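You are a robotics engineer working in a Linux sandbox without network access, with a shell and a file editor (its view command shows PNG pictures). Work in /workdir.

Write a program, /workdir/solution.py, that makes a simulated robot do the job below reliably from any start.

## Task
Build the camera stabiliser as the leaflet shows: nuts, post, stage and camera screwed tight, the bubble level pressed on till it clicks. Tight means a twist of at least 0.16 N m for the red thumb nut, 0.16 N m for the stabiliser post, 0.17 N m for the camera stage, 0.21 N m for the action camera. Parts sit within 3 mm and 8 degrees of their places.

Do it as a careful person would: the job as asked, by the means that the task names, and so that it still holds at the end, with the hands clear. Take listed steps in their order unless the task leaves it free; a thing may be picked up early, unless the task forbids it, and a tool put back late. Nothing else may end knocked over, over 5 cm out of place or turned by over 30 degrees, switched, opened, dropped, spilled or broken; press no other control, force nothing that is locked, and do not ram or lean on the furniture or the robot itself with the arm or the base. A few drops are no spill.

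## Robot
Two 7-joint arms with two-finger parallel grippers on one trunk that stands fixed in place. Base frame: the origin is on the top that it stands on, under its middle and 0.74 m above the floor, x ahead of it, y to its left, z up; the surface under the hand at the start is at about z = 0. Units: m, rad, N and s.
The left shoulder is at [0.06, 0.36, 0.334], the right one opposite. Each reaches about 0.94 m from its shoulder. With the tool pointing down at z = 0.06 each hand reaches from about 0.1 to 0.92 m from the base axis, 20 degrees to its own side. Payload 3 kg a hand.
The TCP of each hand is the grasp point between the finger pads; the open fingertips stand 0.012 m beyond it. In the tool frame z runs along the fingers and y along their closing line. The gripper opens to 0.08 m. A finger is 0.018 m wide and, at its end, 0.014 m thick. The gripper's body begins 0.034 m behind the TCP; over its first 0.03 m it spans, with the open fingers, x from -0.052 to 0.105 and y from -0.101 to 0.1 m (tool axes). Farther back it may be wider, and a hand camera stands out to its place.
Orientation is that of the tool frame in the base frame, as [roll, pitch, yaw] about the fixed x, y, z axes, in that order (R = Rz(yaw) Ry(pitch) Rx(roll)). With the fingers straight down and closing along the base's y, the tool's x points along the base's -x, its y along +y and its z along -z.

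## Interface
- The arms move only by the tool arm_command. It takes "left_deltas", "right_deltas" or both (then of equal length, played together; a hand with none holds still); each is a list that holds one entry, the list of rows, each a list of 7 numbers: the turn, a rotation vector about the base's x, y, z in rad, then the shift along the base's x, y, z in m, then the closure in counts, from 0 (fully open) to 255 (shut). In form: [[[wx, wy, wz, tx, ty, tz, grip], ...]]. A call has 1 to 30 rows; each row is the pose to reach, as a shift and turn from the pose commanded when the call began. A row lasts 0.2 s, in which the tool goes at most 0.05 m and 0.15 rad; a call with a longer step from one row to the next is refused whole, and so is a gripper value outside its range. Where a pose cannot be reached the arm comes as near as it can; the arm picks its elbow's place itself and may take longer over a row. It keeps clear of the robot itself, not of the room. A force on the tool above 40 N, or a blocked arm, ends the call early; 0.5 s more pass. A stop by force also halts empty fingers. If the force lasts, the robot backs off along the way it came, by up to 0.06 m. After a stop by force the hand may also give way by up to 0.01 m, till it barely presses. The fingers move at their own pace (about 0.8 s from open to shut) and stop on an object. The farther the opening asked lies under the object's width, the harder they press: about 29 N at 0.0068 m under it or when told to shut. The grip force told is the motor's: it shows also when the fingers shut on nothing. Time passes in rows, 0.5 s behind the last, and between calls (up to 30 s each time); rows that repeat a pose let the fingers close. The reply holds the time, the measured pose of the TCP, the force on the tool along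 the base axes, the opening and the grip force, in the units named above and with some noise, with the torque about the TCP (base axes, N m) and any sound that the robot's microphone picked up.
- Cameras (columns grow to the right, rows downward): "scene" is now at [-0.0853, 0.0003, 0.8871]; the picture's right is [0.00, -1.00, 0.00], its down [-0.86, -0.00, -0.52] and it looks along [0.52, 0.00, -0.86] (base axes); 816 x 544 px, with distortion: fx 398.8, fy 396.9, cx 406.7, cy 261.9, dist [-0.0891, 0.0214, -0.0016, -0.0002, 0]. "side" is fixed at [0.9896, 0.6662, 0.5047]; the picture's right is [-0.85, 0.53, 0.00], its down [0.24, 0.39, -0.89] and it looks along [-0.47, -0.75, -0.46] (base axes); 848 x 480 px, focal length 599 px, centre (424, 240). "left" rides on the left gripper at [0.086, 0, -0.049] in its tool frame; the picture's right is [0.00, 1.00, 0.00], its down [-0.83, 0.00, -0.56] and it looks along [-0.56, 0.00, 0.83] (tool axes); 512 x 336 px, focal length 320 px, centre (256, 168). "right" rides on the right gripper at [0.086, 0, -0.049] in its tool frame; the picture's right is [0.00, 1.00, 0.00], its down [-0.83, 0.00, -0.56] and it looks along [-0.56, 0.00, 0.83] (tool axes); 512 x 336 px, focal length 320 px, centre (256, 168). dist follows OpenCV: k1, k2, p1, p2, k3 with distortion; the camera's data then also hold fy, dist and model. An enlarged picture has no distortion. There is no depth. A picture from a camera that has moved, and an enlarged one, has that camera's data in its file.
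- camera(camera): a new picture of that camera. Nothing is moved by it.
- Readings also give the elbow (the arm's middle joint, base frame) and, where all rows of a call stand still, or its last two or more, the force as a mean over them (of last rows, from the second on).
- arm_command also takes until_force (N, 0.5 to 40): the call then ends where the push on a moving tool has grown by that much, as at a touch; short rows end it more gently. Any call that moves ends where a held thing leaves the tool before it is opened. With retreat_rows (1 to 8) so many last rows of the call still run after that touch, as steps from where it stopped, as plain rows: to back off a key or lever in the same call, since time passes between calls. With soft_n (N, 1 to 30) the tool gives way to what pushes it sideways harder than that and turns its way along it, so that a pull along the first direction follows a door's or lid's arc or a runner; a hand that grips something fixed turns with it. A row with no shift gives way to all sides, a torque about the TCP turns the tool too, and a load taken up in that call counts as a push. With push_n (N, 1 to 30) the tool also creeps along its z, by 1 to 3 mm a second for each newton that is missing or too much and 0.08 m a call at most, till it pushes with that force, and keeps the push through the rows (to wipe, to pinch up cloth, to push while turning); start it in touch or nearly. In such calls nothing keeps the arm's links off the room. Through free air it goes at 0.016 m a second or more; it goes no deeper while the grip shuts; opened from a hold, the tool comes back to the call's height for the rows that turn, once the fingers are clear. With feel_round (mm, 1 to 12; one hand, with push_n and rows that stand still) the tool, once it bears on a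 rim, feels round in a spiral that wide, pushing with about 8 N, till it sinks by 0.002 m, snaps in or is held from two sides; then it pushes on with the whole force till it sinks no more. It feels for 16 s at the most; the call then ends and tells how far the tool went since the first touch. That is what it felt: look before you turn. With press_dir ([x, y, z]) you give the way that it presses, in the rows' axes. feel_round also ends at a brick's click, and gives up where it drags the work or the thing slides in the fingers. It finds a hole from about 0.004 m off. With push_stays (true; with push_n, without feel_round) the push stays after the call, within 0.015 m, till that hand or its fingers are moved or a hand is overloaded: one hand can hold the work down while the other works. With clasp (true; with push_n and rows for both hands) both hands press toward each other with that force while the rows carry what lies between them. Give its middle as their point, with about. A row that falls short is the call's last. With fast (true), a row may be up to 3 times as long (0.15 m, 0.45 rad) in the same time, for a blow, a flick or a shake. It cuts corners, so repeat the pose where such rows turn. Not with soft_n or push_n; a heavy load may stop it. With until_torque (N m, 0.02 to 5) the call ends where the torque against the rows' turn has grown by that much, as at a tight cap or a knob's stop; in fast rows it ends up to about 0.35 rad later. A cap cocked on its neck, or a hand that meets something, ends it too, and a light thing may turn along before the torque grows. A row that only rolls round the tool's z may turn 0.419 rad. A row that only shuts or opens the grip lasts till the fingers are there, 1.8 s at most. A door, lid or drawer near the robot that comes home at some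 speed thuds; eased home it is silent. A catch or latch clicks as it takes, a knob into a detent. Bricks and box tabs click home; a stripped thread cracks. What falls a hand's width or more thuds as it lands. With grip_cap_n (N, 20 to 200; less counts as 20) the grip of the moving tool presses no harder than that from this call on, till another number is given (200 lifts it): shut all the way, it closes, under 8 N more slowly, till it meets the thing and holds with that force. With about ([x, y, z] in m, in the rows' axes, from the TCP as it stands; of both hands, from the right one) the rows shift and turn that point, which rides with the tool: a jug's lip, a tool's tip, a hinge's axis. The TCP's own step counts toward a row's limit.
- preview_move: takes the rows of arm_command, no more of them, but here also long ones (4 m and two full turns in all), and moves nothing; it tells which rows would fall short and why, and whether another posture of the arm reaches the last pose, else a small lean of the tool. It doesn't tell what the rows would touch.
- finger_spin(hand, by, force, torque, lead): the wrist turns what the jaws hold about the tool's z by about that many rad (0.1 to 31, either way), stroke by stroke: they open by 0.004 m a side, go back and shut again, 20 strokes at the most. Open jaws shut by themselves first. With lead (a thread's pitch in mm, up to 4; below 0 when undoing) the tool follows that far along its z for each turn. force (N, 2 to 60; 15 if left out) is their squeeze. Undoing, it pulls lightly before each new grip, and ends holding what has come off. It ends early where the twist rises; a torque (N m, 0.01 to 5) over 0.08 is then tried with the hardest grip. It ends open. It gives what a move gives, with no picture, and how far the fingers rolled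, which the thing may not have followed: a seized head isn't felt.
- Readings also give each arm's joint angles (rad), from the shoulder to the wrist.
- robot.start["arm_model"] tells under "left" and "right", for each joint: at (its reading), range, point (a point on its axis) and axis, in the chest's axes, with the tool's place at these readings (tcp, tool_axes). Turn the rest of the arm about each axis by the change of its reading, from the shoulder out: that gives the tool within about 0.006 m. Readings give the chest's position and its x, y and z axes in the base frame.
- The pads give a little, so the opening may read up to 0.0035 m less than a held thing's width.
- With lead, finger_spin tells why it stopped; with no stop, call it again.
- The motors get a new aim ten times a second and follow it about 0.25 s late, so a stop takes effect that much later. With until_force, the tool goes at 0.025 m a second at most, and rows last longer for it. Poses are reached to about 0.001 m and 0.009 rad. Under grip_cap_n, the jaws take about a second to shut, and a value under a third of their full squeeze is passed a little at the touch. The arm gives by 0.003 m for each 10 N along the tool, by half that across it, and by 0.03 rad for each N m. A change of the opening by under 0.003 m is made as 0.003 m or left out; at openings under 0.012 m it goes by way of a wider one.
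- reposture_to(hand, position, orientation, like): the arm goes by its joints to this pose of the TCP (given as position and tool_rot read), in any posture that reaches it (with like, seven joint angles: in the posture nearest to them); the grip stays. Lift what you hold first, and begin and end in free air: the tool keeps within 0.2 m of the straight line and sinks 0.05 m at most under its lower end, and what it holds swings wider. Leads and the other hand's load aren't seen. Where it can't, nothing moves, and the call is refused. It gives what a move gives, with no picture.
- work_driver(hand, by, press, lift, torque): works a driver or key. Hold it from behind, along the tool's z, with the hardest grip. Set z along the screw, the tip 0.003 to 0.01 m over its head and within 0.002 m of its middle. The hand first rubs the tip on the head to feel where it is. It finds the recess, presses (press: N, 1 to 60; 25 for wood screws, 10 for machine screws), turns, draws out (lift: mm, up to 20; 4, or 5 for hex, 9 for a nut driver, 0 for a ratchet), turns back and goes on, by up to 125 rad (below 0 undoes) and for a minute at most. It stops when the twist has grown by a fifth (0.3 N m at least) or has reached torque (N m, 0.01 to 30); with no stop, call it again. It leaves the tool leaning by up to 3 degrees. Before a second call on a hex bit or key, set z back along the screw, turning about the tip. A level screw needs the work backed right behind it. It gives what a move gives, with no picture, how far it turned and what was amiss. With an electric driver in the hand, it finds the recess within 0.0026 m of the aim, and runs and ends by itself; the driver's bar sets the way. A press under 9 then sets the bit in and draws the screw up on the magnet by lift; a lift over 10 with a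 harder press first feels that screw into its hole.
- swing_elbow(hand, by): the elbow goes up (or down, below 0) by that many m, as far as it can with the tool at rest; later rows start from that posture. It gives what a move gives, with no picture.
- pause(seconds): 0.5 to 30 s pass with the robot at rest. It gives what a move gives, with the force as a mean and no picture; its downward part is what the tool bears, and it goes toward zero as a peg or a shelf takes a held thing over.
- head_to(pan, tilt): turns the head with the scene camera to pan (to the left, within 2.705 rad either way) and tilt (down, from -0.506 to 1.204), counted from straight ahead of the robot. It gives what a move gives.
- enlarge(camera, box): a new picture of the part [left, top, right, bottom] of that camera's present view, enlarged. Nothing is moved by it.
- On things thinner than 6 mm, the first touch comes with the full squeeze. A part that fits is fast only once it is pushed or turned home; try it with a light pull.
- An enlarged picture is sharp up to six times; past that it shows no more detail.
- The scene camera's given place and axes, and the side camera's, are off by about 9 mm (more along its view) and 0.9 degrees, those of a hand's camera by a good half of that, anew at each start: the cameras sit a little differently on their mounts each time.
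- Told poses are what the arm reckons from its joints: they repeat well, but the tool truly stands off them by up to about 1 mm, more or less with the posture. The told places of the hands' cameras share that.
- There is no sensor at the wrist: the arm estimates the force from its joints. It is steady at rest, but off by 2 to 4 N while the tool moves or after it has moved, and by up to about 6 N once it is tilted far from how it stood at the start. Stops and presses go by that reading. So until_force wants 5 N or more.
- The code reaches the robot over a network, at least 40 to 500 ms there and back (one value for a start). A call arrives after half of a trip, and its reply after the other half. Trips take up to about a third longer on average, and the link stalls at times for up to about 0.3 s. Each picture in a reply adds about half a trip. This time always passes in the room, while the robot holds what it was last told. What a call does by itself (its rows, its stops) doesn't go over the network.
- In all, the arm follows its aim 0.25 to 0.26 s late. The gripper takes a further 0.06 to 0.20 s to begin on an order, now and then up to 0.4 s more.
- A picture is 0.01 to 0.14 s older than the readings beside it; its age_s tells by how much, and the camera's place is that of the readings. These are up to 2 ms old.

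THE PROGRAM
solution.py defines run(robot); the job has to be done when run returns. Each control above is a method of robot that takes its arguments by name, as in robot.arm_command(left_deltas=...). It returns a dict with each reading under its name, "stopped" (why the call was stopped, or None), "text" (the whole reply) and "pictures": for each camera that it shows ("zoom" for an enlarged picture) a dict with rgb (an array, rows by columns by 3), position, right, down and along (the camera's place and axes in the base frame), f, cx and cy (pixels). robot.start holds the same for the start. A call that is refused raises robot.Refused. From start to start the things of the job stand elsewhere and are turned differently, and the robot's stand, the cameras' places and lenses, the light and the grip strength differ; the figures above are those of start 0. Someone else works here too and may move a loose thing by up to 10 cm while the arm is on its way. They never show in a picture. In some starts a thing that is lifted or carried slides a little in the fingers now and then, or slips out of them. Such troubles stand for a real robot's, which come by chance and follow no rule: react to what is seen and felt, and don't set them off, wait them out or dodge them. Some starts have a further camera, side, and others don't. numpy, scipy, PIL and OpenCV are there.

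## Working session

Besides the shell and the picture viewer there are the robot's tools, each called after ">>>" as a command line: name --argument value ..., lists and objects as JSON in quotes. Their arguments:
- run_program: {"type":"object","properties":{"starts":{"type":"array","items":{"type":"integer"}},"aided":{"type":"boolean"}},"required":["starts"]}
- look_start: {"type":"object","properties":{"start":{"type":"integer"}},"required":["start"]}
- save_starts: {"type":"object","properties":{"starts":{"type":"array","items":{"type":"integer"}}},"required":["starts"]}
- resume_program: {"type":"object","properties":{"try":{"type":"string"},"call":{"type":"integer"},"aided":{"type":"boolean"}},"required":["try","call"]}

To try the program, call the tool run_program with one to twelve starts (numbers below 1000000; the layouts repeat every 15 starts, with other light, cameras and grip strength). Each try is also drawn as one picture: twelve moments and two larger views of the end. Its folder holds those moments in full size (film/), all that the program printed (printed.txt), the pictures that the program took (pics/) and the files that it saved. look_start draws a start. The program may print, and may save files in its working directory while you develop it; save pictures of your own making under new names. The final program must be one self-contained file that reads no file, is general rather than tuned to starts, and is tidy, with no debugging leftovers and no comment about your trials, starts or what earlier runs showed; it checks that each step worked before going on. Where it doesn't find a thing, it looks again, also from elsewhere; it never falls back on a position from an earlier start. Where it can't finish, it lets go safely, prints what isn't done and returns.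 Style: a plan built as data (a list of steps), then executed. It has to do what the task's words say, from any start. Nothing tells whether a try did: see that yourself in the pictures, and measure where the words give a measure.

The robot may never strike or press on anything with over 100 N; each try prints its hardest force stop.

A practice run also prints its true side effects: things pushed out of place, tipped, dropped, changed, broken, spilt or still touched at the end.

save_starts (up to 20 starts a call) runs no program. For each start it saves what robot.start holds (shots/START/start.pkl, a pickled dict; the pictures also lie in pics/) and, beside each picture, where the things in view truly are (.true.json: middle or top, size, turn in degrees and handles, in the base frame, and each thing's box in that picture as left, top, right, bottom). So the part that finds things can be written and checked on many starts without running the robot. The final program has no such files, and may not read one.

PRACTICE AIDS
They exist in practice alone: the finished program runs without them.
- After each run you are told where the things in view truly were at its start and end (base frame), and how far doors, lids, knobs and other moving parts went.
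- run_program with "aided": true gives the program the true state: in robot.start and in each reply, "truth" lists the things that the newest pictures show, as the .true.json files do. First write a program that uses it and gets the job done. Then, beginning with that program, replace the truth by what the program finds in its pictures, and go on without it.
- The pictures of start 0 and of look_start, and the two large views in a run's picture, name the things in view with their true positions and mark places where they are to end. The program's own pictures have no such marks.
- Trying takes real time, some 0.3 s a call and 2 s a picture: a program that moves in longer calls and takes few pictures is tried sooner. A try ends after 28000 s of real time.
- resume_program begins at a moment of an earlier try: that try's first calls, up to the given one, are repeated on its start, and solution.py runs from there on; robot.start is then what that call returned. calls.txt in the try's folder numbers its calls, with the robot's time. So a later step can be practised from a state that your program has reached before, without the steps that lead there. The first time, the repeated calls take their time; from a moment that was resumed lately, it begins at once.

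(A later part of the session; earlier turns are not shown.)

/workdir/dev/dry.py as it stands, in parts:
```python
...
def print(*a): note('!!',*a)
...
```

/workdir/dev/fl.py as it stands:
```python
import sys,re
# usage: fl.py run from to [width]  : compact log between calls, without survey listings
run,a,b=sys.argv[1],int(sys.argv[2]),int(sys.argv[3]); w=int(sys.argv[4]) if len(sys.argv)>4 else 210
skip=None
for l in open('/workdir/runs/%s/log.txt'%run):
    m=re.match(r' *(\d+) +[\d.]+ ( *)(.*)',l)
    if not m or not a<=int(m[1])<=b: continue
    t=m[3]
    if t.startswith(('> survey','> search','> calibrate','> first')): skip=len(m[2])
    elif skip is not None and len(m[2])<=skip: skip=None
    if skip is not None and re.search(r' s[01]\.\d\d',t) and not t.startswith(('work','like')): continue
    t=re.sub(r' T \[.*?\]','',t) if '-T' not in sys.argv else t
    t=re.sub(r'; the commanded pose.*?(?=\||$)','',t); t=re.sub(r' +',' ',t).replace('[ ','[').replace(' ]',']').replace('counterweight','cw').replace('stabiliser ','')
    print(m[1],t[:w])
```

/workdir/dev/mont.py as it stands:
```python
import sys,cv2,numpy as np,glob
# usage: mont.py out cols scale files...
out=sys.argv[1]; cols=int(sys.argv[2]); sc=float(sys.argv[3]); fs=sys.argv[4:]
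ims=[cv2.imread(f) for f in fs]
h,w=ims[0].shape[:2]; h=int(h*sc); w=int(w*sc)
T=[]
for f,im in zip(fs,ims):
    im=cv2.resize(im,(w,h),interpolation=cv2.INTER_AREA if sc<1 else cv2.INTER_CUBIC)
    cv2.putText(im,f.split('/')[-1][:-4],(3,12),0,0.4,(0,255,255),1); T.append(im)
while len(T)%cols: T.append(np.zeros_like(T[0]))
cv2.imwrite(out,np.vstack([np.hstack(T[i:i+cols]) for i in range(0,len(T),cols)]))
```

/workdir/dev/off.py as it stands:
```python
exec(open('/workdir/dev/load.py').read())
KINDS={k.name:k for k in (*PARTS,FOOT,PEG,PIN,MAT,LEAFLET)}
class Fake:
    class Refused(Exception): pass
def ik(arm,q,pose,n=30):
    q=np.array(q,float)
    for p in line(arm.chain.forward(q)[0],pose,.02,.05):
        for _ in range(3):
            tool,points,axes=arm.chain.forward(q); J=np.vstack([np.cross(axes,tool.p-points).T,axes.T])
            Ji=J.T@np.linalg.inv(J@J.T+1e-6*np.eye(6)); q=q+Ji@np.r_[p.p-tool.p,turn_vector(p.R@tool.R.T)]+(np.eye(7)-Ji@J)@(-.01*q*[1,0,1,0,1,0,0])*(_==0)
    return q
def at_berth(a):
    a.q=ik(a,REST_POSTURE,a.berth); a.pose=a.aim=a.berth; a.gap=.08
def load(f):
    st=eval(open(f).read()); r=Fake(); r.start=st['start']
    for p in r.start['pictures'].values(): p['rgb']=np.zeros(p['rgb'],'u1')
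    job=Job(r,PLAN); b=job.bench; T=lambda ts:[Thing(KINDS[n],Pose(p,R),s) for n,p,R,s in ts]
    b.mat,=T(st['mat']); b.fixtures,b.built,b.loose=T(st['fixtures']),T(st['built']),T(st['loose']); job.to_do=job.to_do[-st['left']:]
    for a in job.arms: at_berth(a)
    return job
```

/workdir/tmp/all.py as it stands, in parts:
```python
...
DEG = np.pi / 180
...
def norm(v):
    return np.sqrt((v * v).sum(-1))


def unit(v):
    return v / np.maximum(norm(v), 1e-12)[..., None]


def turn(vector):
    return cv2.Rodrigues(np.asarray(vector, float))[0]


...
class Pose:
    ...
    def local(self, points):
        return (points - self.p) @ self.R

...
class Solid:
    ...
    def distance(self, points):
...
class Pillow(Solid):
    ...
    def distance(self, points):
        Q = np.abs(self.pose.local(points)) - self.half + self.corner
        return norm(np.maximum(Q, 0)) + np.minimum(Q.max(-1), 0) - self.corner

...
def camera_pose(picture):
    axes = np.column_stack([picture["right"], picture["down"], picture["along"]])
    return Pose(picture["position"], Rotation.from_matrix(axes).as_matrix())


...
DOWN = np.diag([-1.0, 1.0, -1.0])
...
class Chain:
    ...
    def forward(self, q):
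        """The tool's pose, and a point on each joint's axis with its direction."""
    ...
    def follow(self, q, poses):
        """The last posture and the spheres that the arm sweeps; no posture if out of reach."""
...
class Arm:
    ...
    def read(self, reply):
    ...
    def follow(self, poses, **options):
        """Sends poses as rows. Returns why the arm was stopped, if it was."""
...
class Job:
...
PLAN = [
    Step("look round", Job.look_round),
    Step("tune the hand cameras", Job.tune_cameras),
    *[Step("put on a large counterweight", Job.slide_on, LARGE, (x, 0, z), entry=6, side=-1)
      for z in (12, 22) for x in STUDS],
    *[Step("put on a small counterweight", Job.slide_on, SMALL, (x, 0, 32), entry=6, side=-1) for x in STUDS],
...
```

```bash
cd /workdir; python dev/fl.py 023_start35 463 500 130 | grep -v " work 0" | cut -c1-120; python dev/fl.py 023_start36 334 356 130 | grep -v " work 0" | cut -c1-120
```

```text
463 likeness measure_load 0.81 action camera [489.6 4.3 253.3] yaw 4.5 tilt 0.8 s0.61 | err [-0.1 1.6 1.4] true yaw 5.0 
464 . l n1 g255 p [490.1 -0. 281.9] yaw -85.5 tilt 0.1 F [-0.4, 0.0, -2.3] gap 60.0 gf 39 el 0.64 q 
465 likeness measure_load 0.82 action camera [489.7 3.7 252.6] yaw 4.5 tilt 0.8 s0.61 | err [0.1 1. 0.7] true yaw 5.0 ti
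466 . l n1 g255 p [490.2 0.3 281.9] yaw -85.5 tilt 0.1 F [-0.4, -0.1, -2.5] gap 60.0 gf 39 el 0.64 q 
467 likeness measure_load 0.81 action camera [489.7 3.7 252.6] yaw 4.5 tilt 0.8 s0.61 | err [0. 1. 0.7] true yaw 5.0 til
468 . l n1 g255 p [490.2 0.3 281.9] yaw -85.5 tilt 0.1 F [-0.4, -0.1, -2.5] gap 60.0 gf 39 el 0.64 q 
468 tip [491.3 0.5 207.6] home [490.3 -0.4 231.1] yaw 94.5 tilt 179.6 load [0.7 0.9 29.7] yaw 90.0 tilt 179.6 foot [491.
469 . l n5 g255 p [490.4 0.3 239.5] yaw -85.5 tilt 0.1 F [0.1, 0.3, -0.4] gap 60.0 gf 39 el 0.63 q 
470 . l n4 g255 p [490.5 -0.2 239.9] yaw -85.4 tilt 0.6 F [0.6, 0.5, -0.6] gap 60.0 gf 39 el 0.63 q 
471 . l n2 g255 _force=8 p [490.5 -0.6 238.] yaw -85.4 tilt 0.5 F [1.0, -0.3, -0.4] gap 60.0 gf 39 el 0.63 q stopped in 
472 . l n5 g255 p [490.4 -0.3 281.9] yaw -85.4 tilt 0.6 F [-0.1, 1.2, -2.4] gap 60.0 gf 39 el 0.64 q 
472 > line_up left 
473 likeness measure_load 0.81 action camera [490. 3. 252.8] yaw 4.6 tilt 1.1 s0.61 | err [0.4 1.2 0.9] true yaw 5.0 til
473 tip [491.1 0.3 207.6] home [490.2 -0.6 231.2] yaw 94.6 tilt 179.5 load [0.6 0.9 29.7] yaw 90.0 tilt 179.5 foot [491.
474 . l n5 g255 p [490.6 -0. 240.] yaw -85.4 tilt 0.6 F [0.7, 0.4, -3.1] gap 60.0 gf 39 el 0.63 q 
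475 . l n4 g255 p [489.5 -1. 240.] yaw -85.4 tilt 0.6 F [0.3, 0.0, -1.6] gap 60.0 gf 39 el 0.63 q 
476 . l n4 g255 p [490.6 -0.8 239.9] yaw -85.4 tilt 0.6 F [-0.2, 0.5, -1.5] gap 60.0 gf 39 el 0.63 q 
477 . l n2 g255 _force=8 p [490.7 -0.8 235.6] yaw -85.4 tilt 0.6 F [0.6, -0.4, -6.5] gap 60.0 gf 39 el 0.63 q stopped in
477 > turn_tight left 
478 . l n18 g255 torque=0.3 p [492.2 1.5 237.1] yaw 132.8 tilt 0.4 F [0.5, 1.4, -0.7] gap 60.0 gf 39 el 0.63 q [1. 0.2 -
479 . l n2 g255 p [492.3 1.4 237.1] yaw 129.7 tilt 0.5 F [0.2, 1.3, 0.0] gap 60.0 gf 39 el 0.63 q 
480 . l n1 g0 p [492.3 1.4 237.1] yaw 129.7 tilt 0.5 F [-0.1, 1.3, 0.0] gap 80.1 gf 0 el 0.63 q 
480 twist 0.01
481 . l n1 g0 p [491.1 0.5 236.6] yaw 129.7 tilt 0.4 F [0.2, 1.3, -0.2] gap 80.1 gf 0 el 0.63 q 
482 . l n8 g0 p [491.5 -0.2 237.4] yaw -50.0 tilt 0.4 F [0.1, 1.6, 0.8] gap 80.1 gf 0 el 0.63 q 
483 . l n1 g255 p [491.8 0.4 236.9] yaw -50.4 tilt 0.4 F [0.4, 1.7, 0.9] gap 60.0 gf 39 el 0.63 q 
484 . l n8 g255 torque=0.3 p [491.5 0.5 235.8] yaw 132.6 tilt 0.5 F [0.1, 0.5, -1.1] gap 60.0 gf 39 el 0.63 q 
485 . l n2 g255 p [491.5 0.6 236.] yaw 129.8 tilt 0.3 F [0.6, 0.2, -0.1] gap 60.0 gf 39 el 0.63 q 
486 . l n1 g0 p [491.5 0.5 236.1] yaw 129.8 tilt 0.4 F [0.5, 0.2, -0.2] gap 80.1 gf 0 el 0.63 q 
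486 twist 0.01
487 . l n1 g0 p [491.5 0.5 236.] yaw 129.8 tilt 0.4 F [0.6, 0.2, -0.2] gap 80.1 gf 0 el 0.63 q 
488 . l n8 g0 p [491.8 0.4 236.7] yaw -49.6 tilt 0.1 F [0.2, -0.9, -0.9] gap 80.1 gf 0 el 0.63 q 
489 . l n1 g255 p [491.2 -0.3 236.3] yaw -50.0 tilt 0.2 F [-0.2, -1.9, -0.9] gap 60.0 gf 39 el 0.63 q 
490 . l n8 g255 torque=0.3 p [491.3 0.2 235.6] yaw 132.7 tilt 0.5 F [1.0, -1.5, 0.9] gap 60.0 gf 39 el 0.63 q 
491 . l n2 g255 p [491.2 0.1 235.6] yaw 130.0 tilt 0.4 F [1.0, -1.5, 1.5] gap 60.0 gf 39 el 0.63 q 
492 . l n1 g0 p [491.8 0.3 235.7] yaw 130.0 tilt 0.3 F [1.5, 0.4, 0.5] gap 80.1 gf 0 el 0.63 q 
492 twist 0.07
493 . l n1 g0 p [491.7 0.2 235.9] yaw 130.0 tilt 0.3 F [1.6, 0.4, 0.4] gap 80.1 gf 0 el 0.63 q 
494 . l n8 g0 p [491.7 -0.1 235.6] yaw -49.7 tilt 0.3 F [0.8, -0.6, -0.4] gap 80.1 gf 0 el 0.63 q 
495 . l n1 g255 p [491.1 -0.1 235.6] yaw -50.1 tilt 0.3 F [0.3, -0.9, -0.1] gap 60.0 gf 39 el 0.63 q 
496 . l n30 g255 torque=0.3 p [491.7 0. 235.3] yaw -152.2 tilt 0.5 F [0.7, 0.0, 0.1] gap 60.0 gf 39 el 0.63 q [1.1 0.2 -
497 . l n22 g255 torque=0.3 p [491.3 -0.4 235.] yaw 133.0 tilt 0.3 F [0.8, -2.1, -1.0] gap 60.0 gf 39 el 0.63 q [0.9 0.2
498 . l n2 g255 p [491.3 -0.2 235.] yaw 130.0 tilt 0.4 F [1.2, -0.4, -1.5] gap 60.0 gf 39 el 0.63 q 
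499 . l n1 g0 p [491.6 0.9 235.3] yaw 130.0 tilt 0.3 F [0.9, 0.7, -1.5] gap 80.1 gf 0 el 0.63 q 
499 twist 0.02
500 . l n1 g0 p [491.6 0.8 235.3] yaw 130.0 tilt 0.3 F [0.9, 0.7, -1.5] gap 80.1 gf 0 el 0.63 q 
334 likeness measure_load 0.44 action camera [500.7 -100.3 254.5] yaw 25.1 tilt 0.3 s0.63 | err [0. -0.2 0.7] true yaw 2
334 tip [501. -99.6 207.5] home [500.7 -99.8 232.2] yaw -65.8 tilt 177.9 load [0.9 0.2 30.6] yaw -91.0 tilt 177.9 foot [
335 . r n5 g255 p [501.1 -99.4 241.8] yaw 114.2 tilt 2.4 F [-0.4, -1.3, 0.0] gap 59.9 gf 39 el 0.49 q 
336 . r n4 g255 p [501.1 -99.5 241.8] yaw 114.2 tilt 2.4 F [0.7, -0.1, 0.6] gap 59.9 gf 39 el 0.49 q 
337 . r n4 g255 p [500.5 -99.3 241.4] yaw 114.2 tilt 2.2 F [0.4, -0.7, 0.0] gap 59.9 gf 39 el 0.49 q 
338 . r n2 g255 _force=8 p [499.9 -99.8 236.2] yaw 114.2 tilt 2.2 F [0.8, -0.5, -3.5] gap 59.9 gf 39 el 0.49 q stopped i
338 > turn_tight right 
339 . r n18 g255 torque=0.3 p [499.6 -101. 235.8] yaw -29.1 tilt 2.2 F [1.4, -3.4, 1.0] gap 59.9 gf 39 el 0.59 q [-1. 0.
340 . r n2 g255 p [499.7 -100.7 235.8] yaw -31.8 tilt 2.2 F [1.3, -3.0, 0.9] gap 59.9 gf 39 el 0.60 q 
341 . r n1 g0 p [498.7 -99.5 235.8] yaw -31.9 tilt 2.2 F [0.4, 0.1, 0.2] gap 79.9 gf 0 el 0.60 q 
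341 twist 0.06
342 . r n1 g0 p [499.9 -99.4 235.6] yaw -31.9 tilt 0.0 F [0.4, 0.6, 0.8] gap 79.9 gf 0 el 0.59 q 
343 . r n8 g0 p [499.6 -99.3 236.5] yaw 148.6 tilt 0.1 F [-0.4, 0.3, -0.2] gap 79.9 gf 0 el 0.47 q 
344 . r n1 g255 p [499.4 -99.8 236.5] yaw 148.4 tilt 0.1 F [-0.8, -1.0, -0.3] gap 59.9 gf 39 el 0.47 q 
345 . r n8 g255 torque=0.3 p [499.7 -100.7 235.3] yaw -27.5 tilt 0.9 F [0.8, -3.4, -0.4] gap 59.9 gf 39 el 0.59 q 
346 . r n2 g255 p [499.7 -100.6 235.3] yaw -30.5 tilt 0.8 F [0.0, -2.6, 0.7] gap 59.9 gf 39 el 0.59 q 
347 . r n1 g0 p [499.8 -99.4 235.2] yaw -30.3 tilt 0.1 F [-0.1, -0.8, 0.8] gap 79.9 gf 0 el 0.59 q 
347 twist 0.10
348 . r n1 g0 p [499.7 -99.5 235.1] yaw -30.2 tilt 0.1 F [-0.1, -0.8, 0.8] gap 79.9 gf 0 el 0.59 q 
349 . r n1 g255 p [499.6 -99.8 235.] yaw -30.2 tilt 0.0 F [-0.6, -1.6, 0.9] gap 59.9 gf 39 el 0.59 q 
350 . r n2 g255 p [499.4 -100.1 235.2] yaw -33.2 tilt 0.1 F [0.4, -2.8, 0.0] gap 59.9 gf 39 el 0.59 q 
351 . r n1 g0 p [499.6 -99.3 235.3] yaw -33.2 tilt 0.1 F [0.8, -1.9, 0.0] gap 79.9 gf 0 el 0.59 q 
351 twist 0.06
352 . r n1 g0 p [499.6 -99.3 235.3] yaw -33.2 tilt 0.1 F [0.9, -2.0, 0.0] gap 79.9 gf 0 el 0.59 q 
353 . r n8 g0 p [500. -99.3 235.7] yaw 147.5 tilt 0.1 F [1.0, -0.7, 1.0] gap 79.9 gf 0 el 0.47 q 
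354 . r n1 g255 p [499.8 -99.7 235.6] yaw 146.9 tilt 0.2 F [0.4, -1.3, 1.2] gap 59.9 gf 39 el 0.47 q 
355 . r n8 g255 torque=0.3 p [499.7 -99.1 234.8] yaw -27.4 tilt 0.4 F [-1.4, -1.2, 1.5] gap 59.9 gf 39 el 0.58 q 
356 . r n2 g255 p [499.7 -99.2 234.8] yaw -29.9 tilt 0.3 F [0.3, -0.6, 1.0] gap 59.9 gf 39 el 0.59 q 
```

```bash
cd /workdir; python dev/fl.py 023_start42 410 424 330 | grep -v " work 0"; grep -h -i "leant" runs/02*/log.txt | grep -o "^ *[0-9]* \|[a-z' ]*leant[^|]*" | paste - - | awk '{$1="";print}' | sort | uniq -c | sort -rn | head; grep -l -i "leant" runs/02*/log.txt
```

```text
410 . l n21 g0 p [596.9 63.6 126.3] yaw -119.7 tilt 0.1 F [1.5, -0.8, 0.6] gap 80.1 gf 0 el 0.52 q [-0.4 0.8 1. 1.9 -0.9 0.9 -1.] 
412 . l n30 g0 p [596.2 63.7 170.7] yaw 60.4 tilt 15.0 F [0.9, -0.4, -1.4] gap 80.1 gf 0 el 0.58 q [-0.2 0.5 0.7 2. -0.1 0.8 1.6] 
413 . l n3 g0 p [596.4 63.6 90.5] yaw 60.4 tilt 15.0 F [1.7, -0.8, 0.3] gap 80.1 gf 0 el 0.54 q 
414 bubble level [585.6 45.7 12.] yaw 0.5 tilt 0.0 s0.60 | err [0.6 -0.3 0.2] true yaw 42.0 tilt 0
414 > grip left bubble level 
415 . l n21 g140 p [585.2 45.6 82.6] yaw -14.0 tilt 0.2 F [0.9, -0.9, -0.1] gap 35.9 gf 0 el 0.53 q [-0.1 0.7 0.7 1.9 -0.7 0.7 0.7] 
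416 likeness grip 0.60 bubble level [585.4 46.1 12.] yaw 0.5 tilt 0.0 s0.60 | err [0.4 0.1 0.2] true yaw 42.0 tilt 0
417 . l n1 g140 p [585. 46.1 72.4] yaw -14.0 tilt 0.2 F [-0.8, -1.1, 1.1] gap 35.9 gf 0 el 0.53 q 
418 . l n5 g140 _force=8 p [584.7 46.1 27.5] yaw -14.0 tilt 0.2 F [2.3, 0.2, -1.8] gap 35.9 gf 0 el 0.50 q the left forearm leant on something, up to 5 N
419 . l n1 g255 p [584.8 46.2 27.4] yaw -14.0 tilt 0.2 F [2.6, 0.3, -1.5] gap 21.1 gf 36 el 0.50 q 
419 grasp [585.6 45.7 27.5] yaw 165.5 tilt 180.0 gap 36 margin 10 cost 0.66 load [-0.7 0. 15.4] yaw 165.5 tilt 179.8
419 > lift left bubble level
420 likeness measure_load 0.16 bubble level [585.4 45.6 12.7] yaw 0.4 tilt 1.1 s0.60 | err [0.3 -0.5 0.8] true yaw 42.0 tilt 0
421 . l n3 g255 p [585.7 46.1 47.9] yaw -14.1 tilt 0.2 F [1.2, -0.6, 0.1] gap 21.1 gf 36 el 0.51 q 
422 . l n2 g255 p [585.4 46.4 82.4] yaw -14.0 tilt 0.2 F [0.3, -2.2, 0.4] gap 21.1 gf 36 el 0.53 q 
422 illusion [0.4 0. -0.7] [0. 0. 0.] known [-0.7 -0.8 15.4] yaw 165.5 tilt 179.1
423 . l n13 g255 p [493.5 2.4 312.4] yaw 35.5 tilt 0.7 F [0.8, -0.1, 1.4] gap 21.1 gf 36 el 0.64 q [-0.2 0.1 0.9 2.1 -0.1 1. 1.4] 
423 > thread_on left 
423 > line_up left 
424 likeness measure_load 0.54 bubble level [493.2 1.2 298.4] yaw 49.9 tilt 0.8 s0.60 | err [-0.9 -0.7 1.6] true yaw 91.0 tilt 1
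      1  the left forearm leant on something, up to 22 N
      1  q the right forearm leant on something, up to 8 N
      1  q the left forearm leant on something, up to 5 N
      1  q the left forearm leant on something, up to 4 N
      1  q the left forearm leant on something, up to 11 N
runs/020_start18/log.txt
runs/020_start23/log.txt
runs/023_start42/log.txt
```

```bash
cd /workdir; R=runs/023_start30; S=runs/023_start31; T=runs/023_start44; python dev/fl.py 023_start30 209 233 200 | grep -v " work 0" | grep -v "^2[12][0-9] \. . n[0-9]* g0 " | cut -c1-190;  python dev/fl.py 023_start31 289 294 200 | cut -c1-190; python dev/fl.py 023_start31 341 343 200 | cut -c1-190; python dev/fl.py 023_start44 279 281 200 | cut -c1-190;  python dev/mont.py tmp/m.jpg 3 1 $R/v021[2-5]_*grip.jpg $R/v0232*fail* $S/v0294*fail* $S/v0343*fail* $T/v0281*fail* 
```

```text
209 camera stage [482.5 296.2 12.] yaw 1.8 tilt 0.0 s0.54 | err [-1.5 0.2 0.] true yaw 102.0 tilt 0
209 > grip left camera stage 
210 . l n9 g57 p [483.1 295.9 88.9] yaw -148.4 tilt 0.1 F [-0.5, -0.2, 0.7] gap 61.8 gf 0 el 0.63 q [-0.2 0.2 0.4 2.6 -0.2 0.3 -2.3] 
211 likeness grip 0.49 camera stage [482.3 296.6 12.2] yaw 1.8 tilt 0.0 s0.54 | err [-1.7 0.6 0.2] true yaw 102.0 tilt 0
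212 . l n1 g57 p [482.1 295.7 79.] yaw -148.3 tilt 0.1 F [-1.0, 1.0, 1.6] gap 61.8 gf 0 el 0.63 q 
213 . l n5 g57 _force=8 p [482.7 296.4 33.7] yaw -148.2 tilt 0.1 F [-1.2, 0.0, 1.1] gap 61.8 gf 0 el 0.60 q 
214 . l n1 g255 p [482.6 296.3 33.8] yaw -148.2 tilt 0.1 F [-1.2, 0.0, 1.0] gap 0.0 gf 24 el 0.60 q 
214 FAILED the fingers did not close well on the camera stage
214 FAILED the fingers did not close well on the camera stage
214 > free_hands
215 . l n1 g216 p [482.7 296.3 33.8] yaw -148.2 tilt 0.1 F [-1.2, 0.0, 1.0] gap 12.0 gf 0 el 0.60 q 
216 . l n3 g216 p [482.7 296.3 88.9] yaw -148.2 tilt 0.1 F [-0.1, 0.0, 0.1] gap 12.0 gf 0 el 0.63 q 
216 > survey
217 . l n8 g216 p [482.3 296. 380.2] yaw -148.3 tilt 0.2 F [-0.1, 0.4, 0.3] gap 12.0 gf 0 el 0.65 q 
218 . l repo n1 g0 p [359.6 620.3 359.7] yaw 34.6 tilt 0.1 F [0.7, -0.6, -0.1] gap 12.0 gf 0 el 0.65 q 
220 === STEP 5 screw on the stage wall 713
220 > fetch 
220 > examine left camera stage
225 camera stage [453.1 244.5 12.] yaw -178.6 tilt 0.0 s0.56 | err [-1.9 0.5 0.] true yaw 104.0 tilt 0
225 > restage left camera stage
225 > grip left camera stage 
226 . l n30 g57 p [472.3 244.5 120.2] yaw 1.4 tilt 19.9 F [-0.6, 1.8, 2.3] gap 62.1 gf 0 el 0.63 q [0.2 0.2 0.1 2.4 0.1 0.9 0.2] 
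227 . l n2 g57 p [471.7 244.5 80.8] yaw 1.3 tilt 19.9 F [0.2, 0.5, 0.6] gap 62.1 gf 0 el 0.61 q 
228 likeness grip 0.42 camera stage [454.1 244. 12.1] yaw -178.6 tilt 0.0 s0.56 | err [-0.9 0. 0.1] true yaw 104.0 tilt 0
229 . l n1 g57 p [469.2 243.7 71.5] yaw 1.3 tilt 19.9 F [-0.3, 0.0, 0.4] gap 62.1 gf 0 el 0.61 q 
230 . l n5 g57 _force=8 p [453.8 243.6 29.2] yaw 1.3 tilt 19.9 F [0.5, 0.6, 0.5] gap 62.1 gf 0 el 0.59 q 
231 . l n1 g255 p [453.9 243.6 29.3] yaw 1.3 tilt 19.9 F [0.4, 0.7, 0.6] gap 47.4 gf 31 el 0.59 q 
231 grasp [453.1 244.5 29.] yaw -178.6 tilt 160.0 gap 62 margin 4 cost 0.87 load [-6.1 0. 16.1] yaw -0.1 tilt 160.1
231 > lift left camera stage
232 likeness measure_load 0.00 camera stage [453.5 243.3 11.5] yaw -178.7 tilt 1.0 s0.56 | err [-0.7 0.1 -0.5] true yaw 104.0 tilt 0
232 FAILED the camera stage does not lie in the fingers as it should
232 FAILED the camera stage does not lie in the fingers as it should
232 FAILED the camera stage does not lie in the fingers as it should
232 > free_hands
233 . l n23 g255 p [453.6 243.8 257.2] yaw 1.3 tilt 20.3 F [-0.2, 0.4, -1.6] gap 47.4 gf 31 el 0.66 q [0.2 -0.1 0.1 2.4 0.1 1.2 0.2] 
233 > lay_down left
289 . l n5 g70 p [356.3 144.4 86.6] yaw -121.8 tilt 0.3 F [-1.7, -0.1, 0.7] gap 58.0 gf 0 el 0.64 q 
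290 likeness grip 0.77 action camera [329.9 143.4 35.6] yaw 58.5 tilt 90.3 s0.64 | err [4.9 -2.3 0.2] true yaw -122.0 tilt 90
291 . l n1 g70 p [356.6 144.5 76.9] yaw -121.7 tilt 0.3 F [-1.7, 0.8, 3.6] gap 58.0 gf 0 el 0.64 q 
292 . l n5 g70 _force=8 p [357. 145.2 32.] yaw -121.6 tilt 0.3 F [0.6, -0.7, 2.5] gap 58.0 gf 0 el 0.62 q 
293 . l n1 g255 p [356.9 145.3 32.1] yaw -121.6 tilt 0.3 F [0.3, -0.6, 2.6] gap 44.1 gf 34 el 0.62 q 
293 grasp [356.8 145.1 31.7] yaw 58.6 tilt 179.7 gap 58 margin 10 cost 0.41 load [-15.7 -22. -3.4] yaw -0.1 tilt 89.9
293 > lift left action camera
294 likeness measure_load 0.05 action camera [328.5 143.3 35.4] yaw 59.4 tilt 90.1 s0.64 | err [4.8 -2.1 0.1] true yaw -120.0 tilt 90
294 FAILED the action camera does not lie in the fingers as it should
294 FAILED the action camera does not lie in the fingers as it should
294 FAILED the action camera does not lie in the fingers as it should
294 cpu fetch 11
294 > free_hands
341 action camera [609.5 45. 12.2] yaw -48.8 tilt 0.0 s0.59 | err [-1. 1.8 -0.6] true yaw -49.0 tilt 0
341 cpu examine 10
341 > grip left action camera 
342 . l n8 g19 p [609.2 44.9 97.4] yaw -138.6 tilt 0.0 F [-0.8, -0.8, 3.3] gap 73.9 gf 0 el 0.54 q 
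343 likeness grip 0.02 action camera [609.4 45.1 12.2] yaw -48.1 tilt 0.0 s0.59 | err [53.9 -4.1 -0.6] true yaw -52.0 tilt 0
343 FAILED the action camera has moved
343 FAILED the action camera has moved
343 cpu fetch 35
343 > free_hands
279 action camera [592.4 188.6 12.2] yaw 92.9 tilt 0.0 s0.63 | err [-0.3 -0.2 -0.6] true yaw 93.0 tilt 0
279 cpu examine 9
279 > grip left action camera 
280 . l n12 g19 p [592.5 188.5 97.5] yaw -176.9 tilt 0.2 F [1.5, -0.7, -0.1] gap 74.0 gf 0 el 0.52 q [-0.7 0.8 1.1 2.1 -1. 0.8 -2.1] 
281 likeness grip 0.04 action camera [594.3 188.7 12.2] yaw 93.8 tilt 0.0 s0.63 | err [71.6 13.9 -0.7] true yaw 95.0 tilt 0
281 FAILED the action camera has moved
281 FAILED the action camera has moved
281 cpu fetch 22
281 > free_hands
```

View /workdir/tmp/m.jpg

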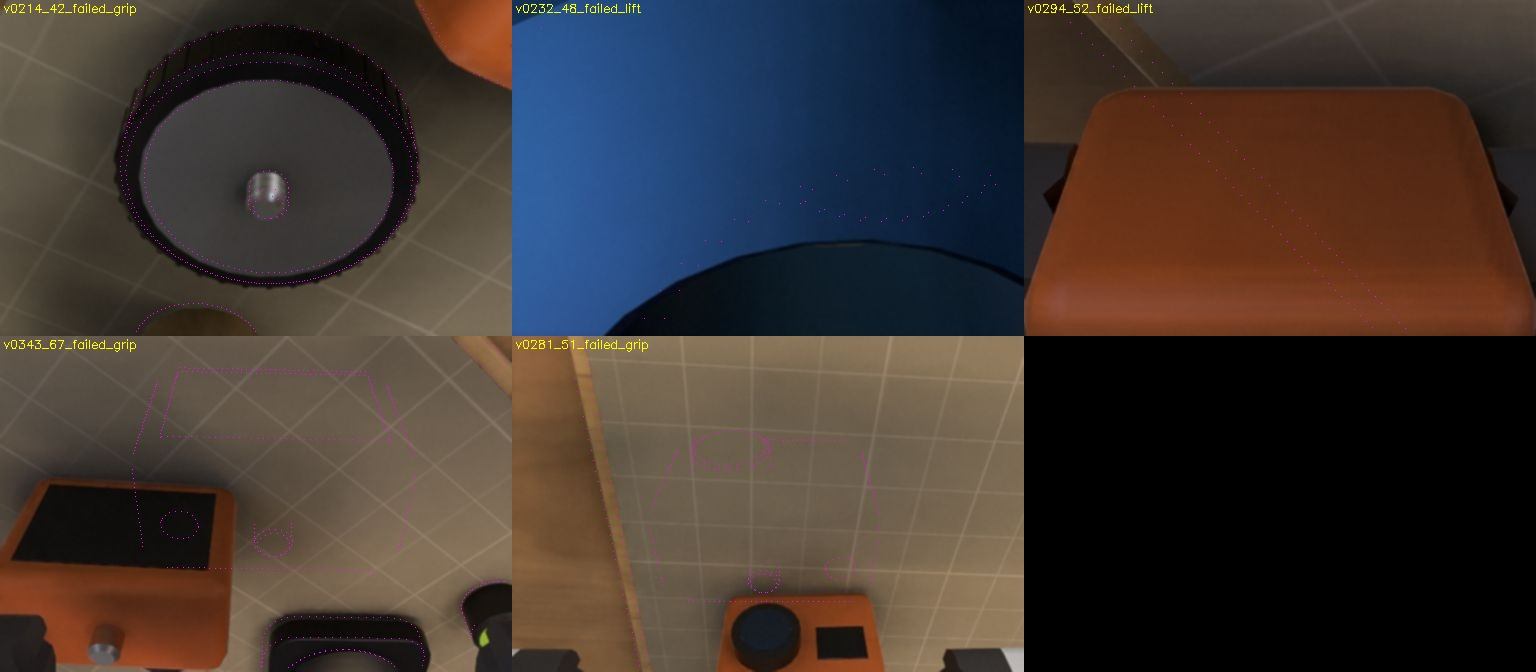

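```bash
cd /workdir; cat > tmp/fa.py <<'E'
exec(open('/workdir/dev/off.py').read())
job=load('runs/023_start42/state07.txt'); a=job.arms[1]; b=job.bench
pose=Pose((.5847,.0461,.0275),turn(Z*-14*DEG)@DOWN)
q=ik(a,[-0.1,0.7,0.7,1.9,-0.7,0.7,0.7],pose); print(q)
tool,P,A=a.chain.forward(q); print(P, A[5])
_,links=a.chain.follow(q,[pose])
for t in b.built: d=t.distance(links[:,:3])-links[:,3]; print(t.kind.name,t.pose.p,t.pose.yaw/DEG,d.min(),links[d.argmin()],d.argmin())
cam=b.built[-1].hull
e=P[5]-P[3]; u=unit(e); s=(cam-P[3])@u; r=cam-P[3]-s[:,None]*u; i=norm(r).argmin(); print('nearest to the axis',norm(r[i]),'at',s[i],'of',norm(e),'along A5',r[i]@A[5],'along up',r[i]@np.cross(u,A[5]))
print(a.chain.points,a.chain.axes)
E
python tmp/fa.py; python dev/mont.py tmp/m.jpg 2 1 runs/023_start42/film/*1[01]*  start0/pics/000_side.png; ls runs/023_start42/film
```

```text
[-0.046  0.809  0.587  1.905 -0.722  0.651  0.752]
[[0.06  0.36  0.334]
 [0.06  0.36  0.334]
 [0.288 0.37  0.552]
 [0.338 0.327 0.503]
 [0.537 0.12  0.234]
 [0.537 0.12  0.234]
 [0.585 0.046 0.127]] [ 0.839  0.544 -0.   ]
stabiliser foot [0.495 0.001 0.012] 64.75944955519653 0.025743305346881087 [0.585 0.046 0.127 0.06 ] 17
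large counterweight [0.526 0.066 0.024] 64.75944955519653 0.04141487210693966 [0.585 0.046 0.127 0.06 ] 17
large counterweight [ 0.464 -0.064  0.024] 64.75944955519653 0.10834519062448639 [0.585 0.046 0.127 0.06 ] 17
stabiliser post [0.495 0.001 0.024] 64.75944955519653 0.029361819603678826 [0.585 0.046 0.127 0.06 ] 17
camera stage [0.495 0.001 0.18 ] 64.75944955519654 0.026234897645244934 [0.512 0.104 0.234 0.06 ] 16
action camera [0.495 0.001 0.202] 62.436402685343296 0.01133111827812655 [0.512 0.104 0.234 0.06 ] 16
nearest to the axis 0.08306952789725508 at 0.4518734288144746 of 0.3927744645467676 along A5 -0.07658513570748955 along up 0.030040799786660626
[[0.06  0.36  0.334]
 [0.06  0.36  0.334]
 [0.051 0.364 0.65 ]
 [0.122 0.323 0.653]
 [0.45  0.136 0.543]
 [0.45  0.136 0.543]
 [0.526 0.092 0.436]] [[ 0.     0.    -1.   ]
 [ 0.374  0.927  0.   ]
 [ 0.029 -0.012 -0.999]
 [ 0.496  0.868  0.004]
 [-0.765  0.435  0.474]
 [ 0.494  0.869  0.   ]
 [ 0.    -0.001  1.   ]]
00_0s.png
01_51s.png
02_79s.png
03_117s.png
04_148s.png
05_229s.png
06_294s.png
07_413s.png
08_513s.png
09_705s.png
10_840s.png
11_951s.png
```

View /workdir/tmp/m.jpg

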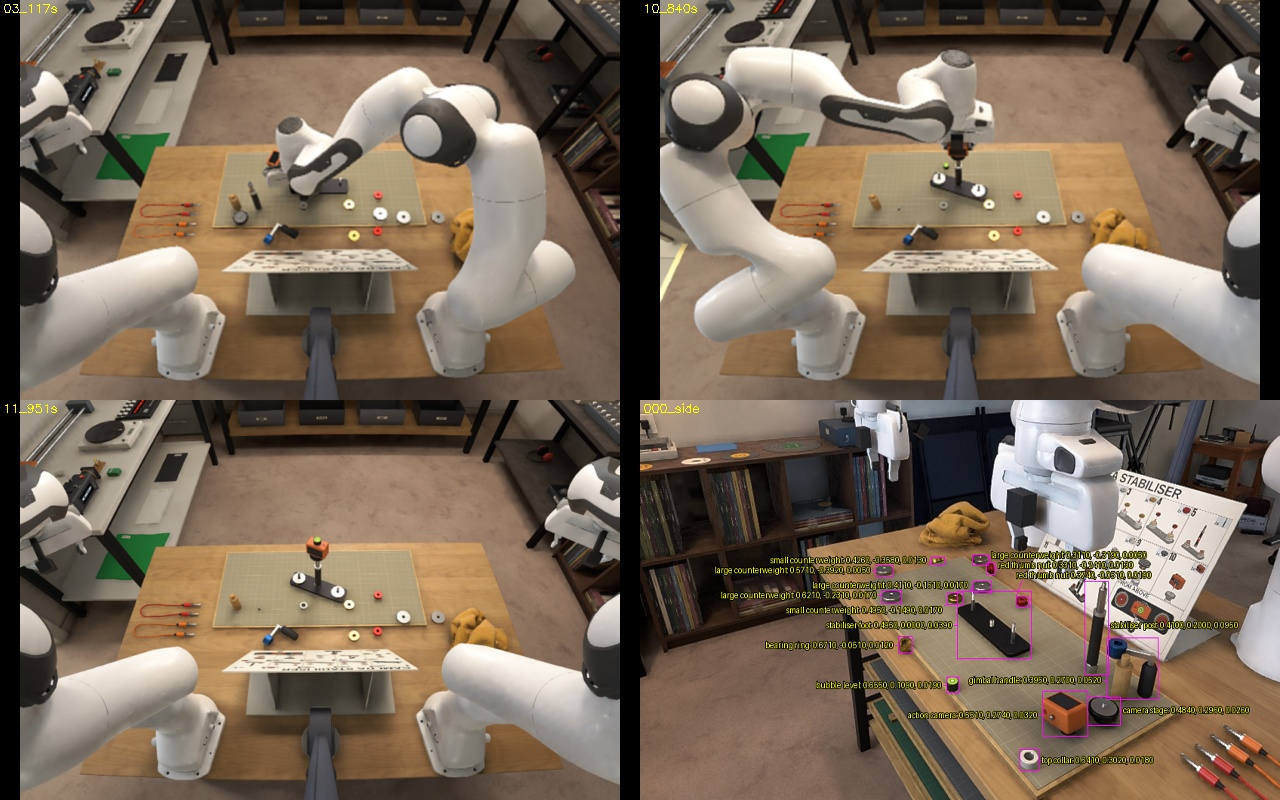

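```bash
cd /workdir; cat > tmp/fa2.py <<'E'
exec(open('/workdir/dev/off.py').read())
ims=[]
for run in ('023_start42',):
    st=eval(open('runs/%s/state02.txt'%run).read())['start']; r=Fake(); r.start=st
    for p in st['pictures'].values(): p['rgb']=np.zeros(p['rgb'],'u1')
    job=Job(r,PLAN); d=json.load(open('runs/%s/pics/000_scene.json'%run)); im=cv2.imread('runs/%s/pics/000_scene.png'%run); im=cv2.resize(im,None,fx=1.8,fy=1.8)
    c=camera_pose(d); K=np.array([[d['f'],0,d['cx']],[0,d.get('fy',d['f']),d['cy']],[0,0,1]])
    for a in job.arms:
        _,L_=a.chain.follow(a.q,[a.pose]); Q=c.local(L_[:,:3]); u=cv2.projectPoints(Q,np.zeros(3),np.zeros(3),K,np.array(d.get('dist',[0]*5),float))[0][:,0]
        print(a.side,a.chain.forward(a.q)[2][5])
        for i,(p,q) in enumerate(zip(u,Q)): cv2.circle(im,tuple((p*1.8).astype(int).tolist()),int(L_[i,3]*d['f']/norm(q)*1.8),(0,0,255) if 5<=i<11 else (255,0,0),1)
    ims.append(im)
cv2.imwrite('tmp/m.jpg',ims[0])
E
python tmp/fa2.py
```

```text
right [-0.164  0.986  0.001]
left [ 0.495  0.869 -0.   ]
```

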